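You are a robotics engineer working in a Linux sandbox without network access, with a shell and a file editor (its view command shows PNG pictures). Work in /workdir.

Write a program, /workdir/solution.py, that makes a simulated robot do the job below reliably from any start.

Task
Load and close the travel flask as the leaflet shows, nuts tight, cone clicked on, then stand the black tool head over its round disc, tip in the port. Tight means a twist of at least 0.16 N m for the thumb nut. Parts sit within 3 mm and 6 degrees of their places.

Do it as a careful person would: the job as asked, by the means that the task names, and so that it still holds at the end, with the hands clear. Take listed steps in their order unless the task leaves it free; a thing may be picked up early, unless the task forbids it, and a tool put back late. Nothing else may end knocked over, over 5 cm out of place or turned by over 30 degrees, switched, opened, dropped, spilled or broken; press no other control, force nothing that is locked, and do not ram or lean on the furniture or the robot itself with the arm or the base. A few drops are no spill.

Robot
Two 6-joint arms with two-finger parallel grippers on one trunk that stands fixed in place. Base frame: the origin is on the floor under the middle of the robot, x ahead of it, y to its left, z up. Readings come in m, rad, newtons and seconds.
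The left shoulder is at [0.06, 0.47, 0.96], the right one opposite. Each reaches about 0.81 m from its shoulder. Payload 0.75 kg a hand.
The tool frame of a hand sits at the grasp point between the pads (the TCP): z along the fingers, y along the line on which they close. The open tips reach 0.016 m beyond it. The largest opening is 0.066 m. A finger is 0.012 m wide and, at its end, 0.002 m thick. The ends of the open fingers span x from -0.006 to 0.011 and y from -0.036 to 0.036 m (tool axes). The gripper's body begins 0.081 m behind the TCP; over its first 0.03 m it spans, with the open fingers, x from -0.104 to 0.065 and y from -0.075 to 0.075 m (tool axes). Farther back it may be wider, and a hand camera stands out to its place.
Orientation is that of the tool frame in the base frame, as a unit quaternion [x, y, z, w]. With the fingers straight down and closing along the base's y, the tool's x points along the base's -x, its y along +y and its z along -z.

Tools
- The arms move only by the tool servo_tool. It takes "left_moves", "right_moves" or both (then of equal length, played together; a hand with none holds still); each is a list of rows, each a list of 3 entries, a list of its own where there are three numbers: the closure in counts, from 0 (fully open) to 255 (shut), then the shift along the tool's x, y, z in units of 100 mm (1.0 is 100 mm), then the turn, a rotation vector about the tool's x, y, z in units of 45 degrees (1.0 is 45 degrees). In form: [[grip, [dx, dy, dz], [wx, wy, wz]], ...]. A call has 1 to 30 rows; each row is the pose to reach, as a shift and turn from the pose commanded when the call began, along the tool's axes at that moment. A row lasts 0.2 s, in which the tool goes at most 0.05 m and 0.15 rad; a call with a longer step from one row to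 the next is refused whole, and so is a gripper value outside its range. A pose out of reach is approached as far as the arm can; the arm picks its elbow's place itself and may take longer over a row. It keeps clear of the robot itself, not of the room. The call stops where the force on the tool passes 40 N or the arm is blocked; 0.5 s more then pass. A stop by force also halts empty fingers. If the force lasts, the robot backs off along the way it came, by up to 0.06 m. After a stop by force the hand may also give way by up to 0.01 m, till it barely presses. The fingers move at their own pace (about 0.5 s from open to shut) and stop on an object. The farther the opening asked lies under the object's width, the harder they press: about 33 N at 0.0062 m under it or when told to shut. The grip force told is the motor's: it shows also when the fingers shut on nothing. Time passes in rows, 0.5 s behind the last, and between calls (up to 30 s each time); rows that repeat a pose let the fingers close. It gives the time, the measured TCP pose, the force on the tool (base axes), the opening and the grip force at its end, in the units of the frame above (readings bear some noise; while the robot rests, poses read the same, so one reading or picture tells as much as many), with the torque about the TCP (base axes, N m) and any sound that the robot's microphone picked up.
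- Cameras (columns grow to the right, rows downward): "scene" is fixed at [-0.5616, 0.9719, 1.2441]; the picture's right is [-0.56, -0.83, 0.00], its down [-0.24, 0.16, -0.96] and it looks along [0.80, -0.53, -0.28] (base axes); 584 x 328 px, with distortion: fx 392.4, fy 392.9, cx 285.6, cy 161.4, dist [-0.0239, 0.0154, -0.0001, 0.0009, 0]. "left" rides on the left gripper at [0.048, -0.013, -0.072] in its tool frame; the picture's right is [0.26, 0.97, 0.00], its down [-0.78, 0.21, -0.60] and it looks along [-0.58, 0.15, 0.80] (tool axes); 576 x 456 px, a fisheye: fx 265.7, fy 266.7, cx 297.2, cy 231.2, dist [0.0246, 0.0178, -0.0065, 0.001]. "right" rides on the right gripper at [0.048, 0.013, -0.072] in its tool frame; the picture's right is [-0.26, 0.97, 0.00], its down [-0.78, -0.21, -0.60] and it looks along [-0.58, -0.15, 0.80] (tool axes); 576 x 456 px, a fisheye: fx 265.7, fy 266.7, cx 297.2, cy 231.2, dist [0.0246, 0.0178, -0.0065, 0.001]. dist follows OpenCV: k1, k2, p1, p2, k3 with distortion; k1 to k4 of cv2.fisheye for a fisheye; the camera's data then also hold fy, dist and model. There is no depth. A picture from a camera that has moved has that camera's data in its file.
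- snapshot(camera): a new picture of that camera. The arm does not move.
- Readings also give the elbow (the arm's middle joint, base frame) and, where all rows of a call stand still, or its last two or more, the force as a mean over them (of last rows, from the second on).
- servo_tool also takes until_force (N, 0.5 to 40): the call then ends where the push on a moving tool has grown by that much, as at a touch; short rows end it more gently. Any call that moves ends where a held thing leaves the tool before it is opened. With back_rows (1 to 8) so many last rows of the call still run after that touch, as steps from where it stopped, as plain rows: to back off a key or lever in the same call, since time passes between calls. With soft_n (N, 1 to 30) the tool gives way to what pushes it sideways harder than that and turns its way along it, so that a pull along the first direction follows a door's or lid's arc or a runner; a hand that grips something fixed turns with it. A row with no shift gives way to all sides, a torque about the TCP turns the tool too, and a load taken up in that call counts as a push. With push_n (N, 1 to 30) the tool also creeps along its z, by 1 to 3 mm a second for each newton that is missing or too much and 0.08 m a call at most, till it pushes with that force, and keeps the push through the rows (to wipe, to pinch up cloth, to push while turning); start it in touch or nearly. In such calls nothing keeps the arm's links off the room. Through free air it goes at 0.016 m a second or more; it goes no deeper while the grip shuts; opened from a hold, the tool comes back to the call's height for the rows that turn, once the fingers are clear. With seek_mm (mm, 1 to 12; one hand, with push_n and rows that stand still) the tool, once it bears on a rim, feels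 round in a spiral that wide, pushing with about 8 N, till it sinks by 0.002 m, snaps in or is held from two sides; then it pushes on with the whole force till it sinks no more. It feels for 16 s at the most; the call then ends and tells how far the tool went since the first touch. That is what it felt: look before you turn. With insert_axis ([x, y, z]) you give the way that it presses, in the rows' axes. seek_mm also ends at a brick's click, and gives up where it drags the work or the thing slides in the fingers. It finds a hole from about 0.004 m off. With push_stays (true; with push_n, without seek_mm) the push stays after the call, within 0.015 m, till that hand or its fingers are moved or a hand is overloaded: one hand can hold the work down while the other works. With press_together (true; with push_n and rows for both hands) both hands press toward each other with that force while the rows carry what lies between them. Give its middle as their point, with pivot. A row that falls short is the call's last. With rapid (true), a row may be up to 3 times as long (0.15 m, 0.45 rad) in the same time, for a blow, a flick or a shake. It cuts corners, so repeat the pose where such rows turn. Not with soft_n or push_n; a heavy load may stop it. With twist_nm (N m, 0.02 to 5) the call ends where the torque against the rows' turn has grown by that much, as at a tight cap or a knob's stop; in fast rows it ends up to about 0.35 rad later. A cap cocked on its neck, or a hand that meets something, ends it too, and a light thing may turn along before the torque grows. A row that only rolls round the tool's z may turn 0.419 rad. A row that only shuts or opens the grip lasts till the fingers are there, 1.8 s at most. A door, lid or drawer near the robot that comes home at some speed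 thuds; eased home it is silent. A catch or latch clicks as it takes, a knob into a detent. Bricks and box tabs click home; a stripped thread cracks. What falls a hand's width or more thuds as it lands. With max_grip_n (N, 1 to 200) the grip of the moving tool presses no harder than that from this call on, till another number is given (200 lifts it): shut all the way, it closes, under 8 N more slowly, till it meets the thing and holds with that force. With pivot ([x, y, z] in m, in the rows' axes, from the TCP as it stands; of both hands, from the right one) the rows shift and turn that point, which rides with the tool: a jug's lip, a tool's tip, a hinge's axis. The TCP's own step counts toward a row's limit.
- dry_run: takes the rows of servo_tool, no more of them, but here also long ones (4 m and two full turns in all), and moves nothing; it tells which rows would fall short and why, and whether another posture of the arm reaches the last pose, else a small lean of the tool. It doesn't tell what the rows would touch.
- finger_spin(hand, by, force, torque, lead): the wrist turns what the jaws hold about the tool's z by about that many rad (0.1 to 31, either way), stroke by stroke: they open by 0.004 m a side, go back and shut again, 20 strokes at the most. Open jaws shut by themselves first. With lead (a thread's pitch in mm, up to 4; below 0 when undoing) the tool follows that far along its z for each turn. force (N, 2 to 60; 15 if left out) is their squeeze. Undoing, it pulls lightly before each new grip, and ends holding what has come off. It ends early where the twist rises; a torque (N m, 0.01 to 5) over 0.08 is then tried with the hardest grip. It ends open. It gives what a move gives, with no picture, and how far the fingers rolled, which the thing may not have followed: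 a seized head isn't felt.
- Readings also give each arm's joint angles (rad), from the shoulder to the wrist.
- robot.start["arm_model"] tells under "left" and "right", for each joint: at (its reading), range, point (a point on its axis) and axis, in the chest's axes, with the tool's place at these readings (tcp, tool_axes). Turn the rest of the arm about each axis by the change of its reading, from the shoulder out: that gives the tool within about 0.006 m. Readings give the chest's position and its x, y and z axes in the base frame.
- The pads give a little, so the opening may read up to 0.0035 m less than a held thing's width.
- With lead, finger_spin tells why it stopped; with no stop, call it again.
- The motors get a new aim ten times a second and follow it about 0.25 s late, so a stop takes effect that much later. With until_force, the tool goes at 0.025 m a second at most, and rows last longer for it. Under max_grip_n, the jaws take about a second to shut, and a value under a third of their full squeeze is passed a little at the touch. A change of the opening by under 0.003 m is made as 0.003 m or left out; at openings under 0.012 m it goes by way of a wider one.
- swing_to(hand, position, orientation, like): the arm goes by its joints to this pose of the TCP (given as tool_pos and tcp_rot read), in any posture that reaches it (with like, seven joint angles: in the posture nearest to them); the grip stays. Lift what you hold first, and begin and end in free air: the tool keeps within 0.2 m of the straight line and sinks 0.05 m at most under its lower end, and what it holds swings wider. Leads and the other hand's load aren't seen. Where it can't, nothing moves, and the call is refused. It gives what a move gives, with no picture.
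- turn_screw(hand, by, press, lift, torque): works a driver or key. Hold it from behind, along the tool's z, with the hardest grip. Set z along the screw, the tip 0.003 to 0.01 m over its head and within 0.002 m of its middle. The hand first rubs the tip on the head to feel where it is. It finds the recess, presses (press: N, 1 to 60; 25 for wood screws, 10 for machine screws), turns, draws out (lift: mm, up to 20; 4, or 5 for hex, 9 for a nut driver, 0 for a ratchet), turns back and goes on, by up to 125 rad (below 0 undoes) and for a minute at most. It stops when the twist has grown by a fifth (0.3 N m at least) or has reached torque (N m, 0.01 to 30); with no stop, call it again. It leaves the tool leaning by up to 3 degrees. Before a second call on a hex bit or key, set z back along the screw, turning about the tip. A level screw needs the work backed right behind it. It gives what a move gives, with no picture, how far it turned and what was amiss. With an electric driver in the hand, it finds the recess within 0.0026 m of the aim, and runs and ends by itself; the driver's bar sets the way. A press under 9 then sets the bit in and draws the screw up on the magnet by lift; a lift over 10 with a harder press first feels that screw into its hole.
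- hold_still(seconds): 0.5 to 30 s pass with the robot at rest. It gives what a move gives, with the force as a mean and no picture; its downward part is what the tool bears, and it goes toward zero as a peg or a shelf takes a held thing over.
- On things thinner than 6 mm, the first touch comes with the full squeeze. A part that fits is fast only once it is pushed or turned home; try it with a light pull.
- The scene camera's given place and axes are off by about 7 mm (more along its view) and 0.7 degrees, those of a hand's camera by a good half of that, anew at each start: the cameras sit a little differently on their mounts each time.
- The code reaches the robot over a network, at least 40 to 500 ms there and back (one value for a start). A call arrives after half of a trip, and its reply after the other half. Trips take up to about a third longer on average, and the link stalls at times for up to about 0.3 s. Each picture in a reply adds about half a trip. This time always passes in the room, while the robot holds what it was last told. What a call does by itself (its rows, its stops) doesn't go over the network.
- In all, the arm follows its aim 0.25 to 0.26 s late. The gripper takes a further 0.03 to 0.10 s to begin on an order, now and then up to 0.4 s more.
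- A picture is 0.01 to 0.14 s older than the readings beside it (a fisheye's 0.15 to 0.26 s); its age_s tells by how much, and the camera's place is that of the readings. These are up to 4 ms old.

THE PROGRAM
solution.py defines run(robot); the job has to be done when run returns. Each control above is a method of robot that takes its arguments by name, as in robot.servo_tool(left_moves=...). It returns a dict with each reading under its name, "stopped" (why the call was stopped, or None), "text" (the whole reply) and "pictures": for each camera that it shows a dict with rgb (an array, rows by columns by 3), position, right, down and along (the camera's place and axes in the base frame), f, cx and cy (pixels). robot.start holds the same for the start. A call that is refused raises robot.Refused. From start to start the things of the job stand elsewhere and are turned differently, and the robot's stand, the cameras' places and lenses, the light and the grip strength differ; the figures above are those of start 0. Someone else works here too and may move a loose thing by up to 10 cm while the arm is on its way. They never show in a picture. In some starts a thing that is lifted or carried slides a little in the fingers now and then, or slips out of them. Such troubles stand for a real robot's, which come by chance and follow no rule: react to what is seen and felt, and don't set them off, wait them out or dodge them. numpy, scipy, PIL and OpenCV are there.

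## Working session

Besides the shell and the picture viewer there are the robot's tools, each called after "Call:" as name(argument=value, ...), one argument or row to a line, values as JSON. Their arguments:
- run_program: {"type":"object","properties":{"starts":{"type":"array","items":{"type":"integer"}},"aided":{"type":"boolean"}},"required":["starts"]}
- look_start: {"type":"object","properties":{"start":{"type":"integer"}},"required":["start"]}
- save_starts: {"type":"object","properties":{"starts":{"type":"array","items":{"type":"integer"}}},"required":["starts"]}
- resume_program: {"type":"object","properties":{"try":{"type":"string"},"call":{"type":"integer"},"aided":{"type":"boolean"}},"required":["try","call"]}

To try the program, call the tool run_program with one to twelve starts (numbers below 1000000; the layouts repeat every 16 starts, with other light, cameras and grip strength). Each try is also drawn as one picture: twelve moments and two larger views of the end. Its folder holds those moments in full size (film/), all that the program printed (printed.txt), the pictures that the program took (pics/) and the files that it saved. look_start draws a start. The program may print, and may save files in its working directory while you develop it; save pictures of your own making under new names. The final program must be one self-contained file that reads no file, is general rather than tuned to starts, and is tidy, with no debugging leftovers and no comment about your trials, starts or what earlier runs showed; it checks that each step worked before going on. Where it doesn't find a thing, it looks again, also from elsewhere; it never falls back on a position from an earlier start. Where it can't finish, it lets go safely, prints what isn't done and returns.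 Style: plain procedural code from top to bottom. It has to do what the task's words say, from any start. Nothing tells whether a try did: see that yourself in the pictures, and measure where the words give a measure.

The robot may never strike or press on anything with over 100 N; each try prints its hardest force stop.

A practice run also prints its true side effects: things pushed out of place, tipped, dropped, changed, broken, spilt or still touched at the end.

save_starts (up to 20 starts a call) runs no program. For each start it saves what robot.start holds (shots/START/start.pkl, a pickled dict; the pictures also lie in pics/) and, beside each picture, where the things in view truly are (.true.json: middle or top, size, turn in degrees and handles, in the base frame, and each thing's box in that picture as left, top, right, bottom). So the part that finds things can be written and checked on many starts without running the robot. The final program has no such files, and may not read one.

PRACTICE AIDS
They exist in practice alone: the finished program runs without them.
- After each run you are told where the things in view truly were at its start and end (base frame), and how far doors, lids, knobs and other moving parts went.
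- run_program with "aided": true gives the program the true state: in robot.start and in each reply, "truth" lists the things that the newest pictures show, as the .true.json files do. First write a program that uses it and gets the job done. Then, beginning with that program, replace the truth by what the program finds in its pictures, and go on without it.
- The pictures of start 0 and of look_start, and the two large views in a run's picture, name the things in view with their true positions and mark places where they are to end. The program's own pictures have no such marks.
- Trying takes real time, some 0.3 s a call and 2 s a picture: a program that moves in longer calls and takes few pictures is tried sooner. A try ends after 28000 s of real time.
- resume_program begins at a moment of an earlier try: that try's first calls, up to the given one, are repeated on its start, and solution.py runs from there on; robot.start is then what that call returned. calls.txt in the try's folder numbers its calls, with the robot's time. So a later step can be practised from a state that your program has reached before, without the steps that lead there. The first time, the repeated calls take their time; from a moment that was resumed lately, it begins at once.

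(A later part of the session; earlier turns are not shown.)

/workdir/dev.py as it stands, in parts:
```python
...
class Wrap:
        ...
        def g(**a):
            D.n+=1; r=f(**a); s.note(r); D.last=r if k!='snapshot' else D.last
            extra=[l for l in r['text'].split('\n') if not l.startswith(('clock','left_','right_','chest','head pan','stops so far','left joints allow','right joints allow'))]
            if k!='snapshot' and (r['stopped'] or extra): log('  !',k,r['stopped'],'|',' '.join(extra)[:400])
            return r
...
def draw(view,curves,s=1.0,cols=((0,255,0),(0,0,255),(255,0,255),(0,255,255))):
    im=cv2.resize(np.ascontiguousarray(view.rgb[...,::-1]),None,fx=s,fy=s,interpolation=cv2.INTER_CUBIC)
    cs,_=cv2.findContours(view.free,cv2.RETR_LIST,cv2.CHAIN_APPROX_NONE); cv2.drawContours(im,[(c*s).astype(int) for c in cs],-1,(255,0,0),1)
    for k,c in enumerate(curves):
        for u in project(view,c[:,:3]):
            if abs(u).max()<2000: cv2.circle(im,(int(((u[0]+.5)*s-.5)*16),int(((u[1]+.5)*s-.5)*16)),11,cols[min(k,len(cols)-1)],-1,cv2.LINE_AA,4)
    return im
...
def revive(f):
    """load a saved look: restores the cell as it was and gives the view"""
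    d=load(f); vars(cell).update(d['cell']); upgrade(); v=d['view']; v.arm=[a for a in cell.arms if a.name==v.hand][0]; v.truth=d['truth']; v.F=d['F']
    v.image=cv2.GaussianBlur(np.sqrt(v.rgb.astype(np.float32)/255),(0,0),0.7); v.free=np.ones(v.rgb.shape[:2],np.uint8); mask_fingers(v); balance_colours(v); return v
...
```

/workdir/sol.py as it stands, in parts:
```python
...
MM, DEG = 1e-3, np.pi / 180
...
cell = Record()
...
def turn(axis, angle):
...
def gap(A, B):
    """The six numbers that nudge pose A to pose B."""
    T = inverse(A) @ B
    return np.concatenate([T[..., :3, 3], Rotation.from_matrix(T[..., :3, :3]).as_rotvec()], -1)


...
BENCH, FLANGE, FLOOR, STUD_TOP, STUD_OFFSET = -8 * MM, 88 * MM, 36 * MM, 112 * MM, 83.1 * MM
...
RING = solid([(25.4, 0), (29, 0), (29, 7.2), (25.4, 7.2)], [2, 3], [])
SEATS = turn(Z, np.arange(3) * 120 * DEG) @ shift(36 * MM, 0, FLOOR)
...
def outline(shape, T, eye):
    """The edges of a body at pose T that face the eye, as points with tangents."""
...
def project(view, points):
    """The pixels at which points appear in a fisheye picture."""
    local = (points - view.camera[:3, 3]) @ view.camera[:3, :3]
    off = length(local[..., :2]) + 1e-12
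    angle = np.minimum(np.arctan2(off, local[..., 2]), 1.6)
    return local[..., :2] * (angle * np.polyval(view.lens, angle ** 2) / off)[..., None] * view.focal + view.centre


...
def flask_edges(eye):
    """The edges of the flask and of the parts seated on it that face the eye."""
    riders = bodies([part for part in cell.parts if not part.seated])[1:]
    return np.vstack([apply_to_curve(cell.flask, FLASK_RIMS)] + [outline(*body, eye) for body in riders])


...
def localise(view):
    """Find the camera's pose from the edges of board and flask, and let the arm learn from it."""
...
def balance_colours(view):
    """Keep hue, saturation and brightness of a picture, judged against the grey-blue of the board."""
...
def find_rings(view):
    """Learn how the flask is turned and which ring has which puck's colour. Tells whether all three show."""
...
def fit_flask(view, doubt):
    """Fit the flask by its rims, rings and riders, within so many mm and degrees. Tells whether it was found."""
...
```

```bash
cd /workdir; cat > t24.py <<'E'
from dev import *
import sol,glob
R=[]
sol.note=lambda *a:None
for d in sorted(glob.glob('runs/02[67]_start*')):
    if '50' in d[-2:]: continue
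    f=sorted(glob.glob(d+'/lk/*.pkl'))[0]; o=[]
    for a in (-2,2):
        v=revive(f); find_rings(v); cell.flask=turn(Z,a*DEG); fit_flask(v,3); g=gap(np.eye(4),cell.flask); o+=[g[5]/DEG]
    R.append(o+[g[0]*1e3,g[1]*1e3])
np.set_printoptions(precision=2); print(np.array(R).T)
s=4; ims=[]
for d in sorted(glob.glob('runs/027_start*'))[1:4]:
    v=revive(sorted(glob.glob(d+'/lk/*.pkl'))[0]); find_rings(v); cell.flask=np.eye(4); im=draw(v,[np.vstack([flask_edges(v.camera[:3,3])]+[outline(RING,S,v.camera[:3,3]) for S in SEATS])],s)
    row=[]
    for p in ((0,-STUD_OFFSET,.1),(0,STUD_OFFSET,.1),(0,0,.04)):
        c=project(v,np.array([p]))[0]; w=25 if p[1] else 50; x0,y0=int(c[0]-w),int(c[1]-40); row.append(im[y0*s:(y0+80)*s,x0*s:(x0+2*w)*s])
    ims.append(np.hstack(row))
cv2.imwrite('v/a.jpg',np.vstack(ims))
E
export OMP_NUM_THREADS=1; python3 t24.py | sed 's/  */ /g'
```

```text
Traceback (most recent call last):
  File "/workdir/t24.py", line 9, in <module>
    v=revive(f); find_rings(v); cell.flask=turn(Z,a*DEG); fit_flask(v,3); g=gap(np.eye(4),cell.flask); o+=[g[5]/DEG]
                                                          ~~~~~~~~~^^^^^
  File "/workdir/sol.py", line 1407, in fit_flask
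    rings = [cell.flask @ part.seat for part in cell.parts if part.shape is PUCK and not part.seated]
                          ^^^^^^^^^
AttributeError: 'types.SimpleNamespace' object has no attribute 'seat'. Did you mean: 'seated'?
```

View /workdir/v/a.jpg

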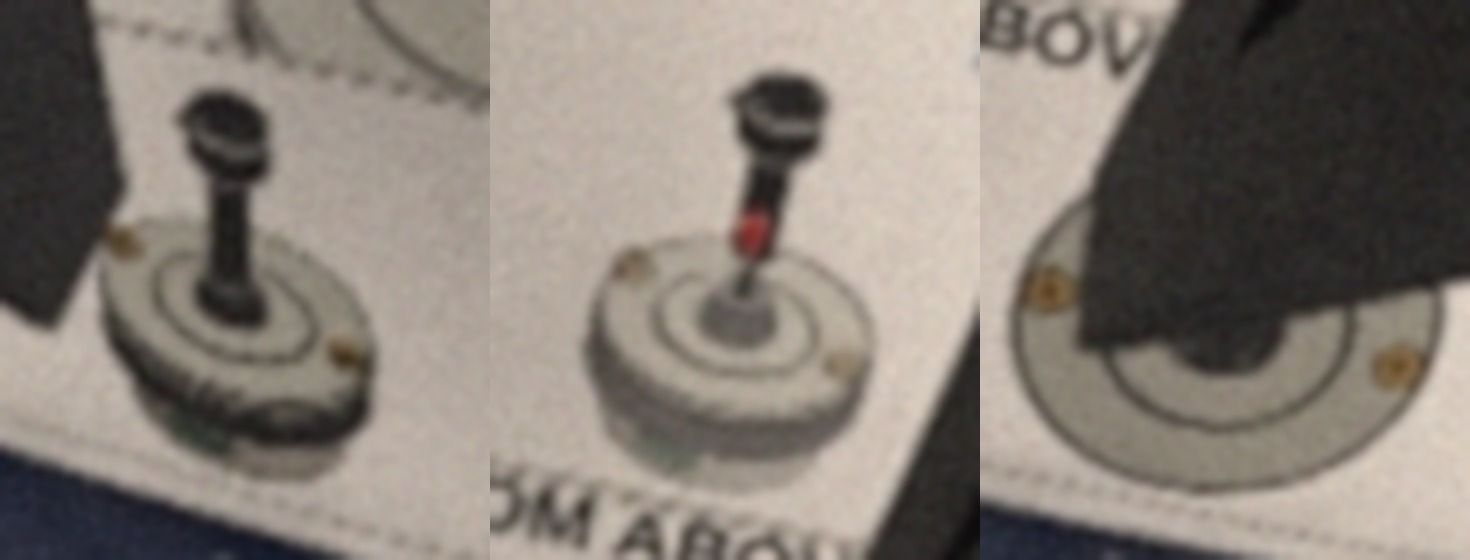

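```bash
cd /workdir; sed -i "s/    f=sorted(glob.glob(d+'\/lk\/\*.pkl'))\[0\]; o=\[\]/    f=sorted(glob.glob(d+'\/lk\/*.pkl'))[0]; o=[]\n    if not find_rings(revive(f)): print('no rings',f); continue/" t24.py; export OMP_NUM_THREADS=1; python3 t24.py | sed 's/  */ /g'
```

```text
no rings runs/026_start32/lk/0013.pkl
no rings runs/026_start34/lk/0013.pkl
no rings runs/026_start35/lk/0013.pkl
no rings runs/026_start36/lk/0013.pkl
no rings runs/026_start39/lk/0013.pkl
no rings runs/026_start40/lk/0021.pkl
no rings runs/026_start42/lk/0013.pkl
no rings runs/026_start44/lk/0013.pkl
no rings runs/026_start45/lk/0013.pkl
no rings runs/026_start46/lk/0013.pkl
no rings runs/026_start47/lk/0013.pkl
no rings runs/027_start52/lk/0013.pkl
no rings runs/027_start56/lk/0020.pkl
no rings runs/027_start58/lk/0013.pkl
no rings runs/027_start60/lk/0013.pkl
no rings runs/027_start62/lk/0013.pkl
[[-2.]
 [ 2.]
 [ 0.]
 [ 0.]]Traceback (most recent call last):
  File "/workdir/t24.py", line 19, in <module>
    ims.append(np.hstack(row))
               ~~~~~~~~~^^^^^
    return _nx.concatenate(arrs, 1, dtype=dtype, casting=casting)
           ~~~~~~~~~~~~~~~^^^^^^^^^^^^^^^^^^^^^^^^^^^^^^^^^^^^^^^
ValueError: all the input array dimensions except for the concatenation axis must match exactly, but along dimension 0, the array at index 0 has size 320 and the array at index 1 has size 0
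```

```bash
cd /workdir; python3 - <<'E'
s=open('t24.py').read()
s=s.replace("R=[]\n","""R=[]
def revive(f,r=revive):
    v=r(f); v.rgb=cv2.imread(f.replace('/lk/0','/pics/').replace('.pkl','_left.png'))[...,::-1].copy(); v.q=v.arm.q; v.opening=v.arm.opening
    v.image=cv2.GaussianBlur(np.sqrt(v.rgb.astype(np.float32)/255),(0,0),0.7); localise(v); balance_colours(v); return v
""",1)
open('t24.py','w').write(s)
E
export OMP_NUM_THREADS=1; python3 t24.py | sed 's/  */ /g'
```

```text
no rings runs/026_start32/lk/0013.pkl[ WARN:0@0.634] global loadsave.cpp:275 findDecoder imread_('runs/026_start33/pics/013_left.png'): can't open/read file: check file path/integrity
Traceback (most recent call last):
  File "/workdir/t24.py", line 11, in <module>
    if not find_rings(revive(f)): print('no rings',f); continue
                      ~~~~~~^^^
  File "/workdir/t24.py", line 5, in revive
    v=r(f); v.rgb=cv2.imread(f.replace('/lk/0','/pics/').replace('.pkl','_left.png'))[...,::-1].copy(); v.q=v.arm.q; v.opening=v.arm.opening
                  ~~~~~~~~~~~~~~~~~~~~~~~~~~~~~~~~~~~~~~~~~~~~~~~~~~~~~~~~~~~~~~~~~~~^^^^^^^^^^
TypeError: 'NoneType' object is not subscriptable
```

```bash
cd /workdir; ls runs/027_start52/pics | head -20 | tr '\n' ' '; ls runs/026_start33/pics | head -12 | tr '\n' ' '; ls runs/027_start52/lk | head -5; head -16 runs/027_start52/calls.txt | cut -c1-100
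```

```text
000_left.json 000_left.png 000_right.json 000_right.png 000_scene.json 000_scene.png 009_left.json 009_left.png 012_left.json 012_left.png 016_left.json 016_left.png 023_right.json 023_right.png 027_right.json 027_right.png 030_right.json 030_right.png 036_right.json 036_right.png 000_left.json 000_left.png 000_right.json 000_right.png 000_scene.json 000_scene.png 008_left.json 008_left.png 011_left.json 011_left.png 015_left.json 015_left.png 0013.pkl
0024.pkl
0028.pkl
0031.pkl
0034.pkl
1 1.0 s swing_to
2 4.8 s servo_tool
3 5.8 s swing_to
4 10.6 s servo_tool
5 12.2 s servo_tool
6 13.6 s hold_still
7 13.8 s snapshot
8 15.6 s servo_tool
9 16.9 s hold_still
10 17.2 s snapshot
11 20.7 s servo_tool
12 22.0 s hold_still
13 22.3 s snapshot
14 27.9 s servo_tool
15 33.3 s servo_tool
16 34.9 s servo_tool
```

```bash
cd /workdir; python3 - <<'E'
s=open('t24.py').read()
s=s.replace("cv2.imread(f.replace('/lk/0','/pics/').replace('.pkl','_left.png'))","cv2.imread(sorted(glob.glob(f[:-12]+'/pics/*_left.png'))[3 if f[-6:-4]=='13' else 6])")
open('t24.py','w').write(s)
E
export OMP_NUM_THREADS=1; python3 t24.py | sed 's/  */ /g'
```

```text
no rings runs/026_start40/lk/0021.pkl
no rings runs/027_start56/lk/0020.pkl
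[[-0.2 -0.28 -0.08 -0.06 -0.23 -0.23 -0.15 -0.01 -0.12 -0.14 -0.37 -0.2 -0.11 -0.04 -0.28]
 [-0.18 -0.25 -0.08 -0.07 -0.22 -0.21 -0.13 0. -0.12 -0.13 -0.34 -0.19 -0.1 -0.03 -0.24]
 [ 0.12 0.08 -0.03 -0.05 0.07 0.07 0.09 0.02 0.06 0.09 0.15 0.1 0.08 0.02 0.03]
 [-0. -0.09 -0.04 -0.04 -0.02 -0.08 -0.05 0.02 -0.04 -0.08 -0.09 -0.11 -0.14 0.02 -0.05]]
```

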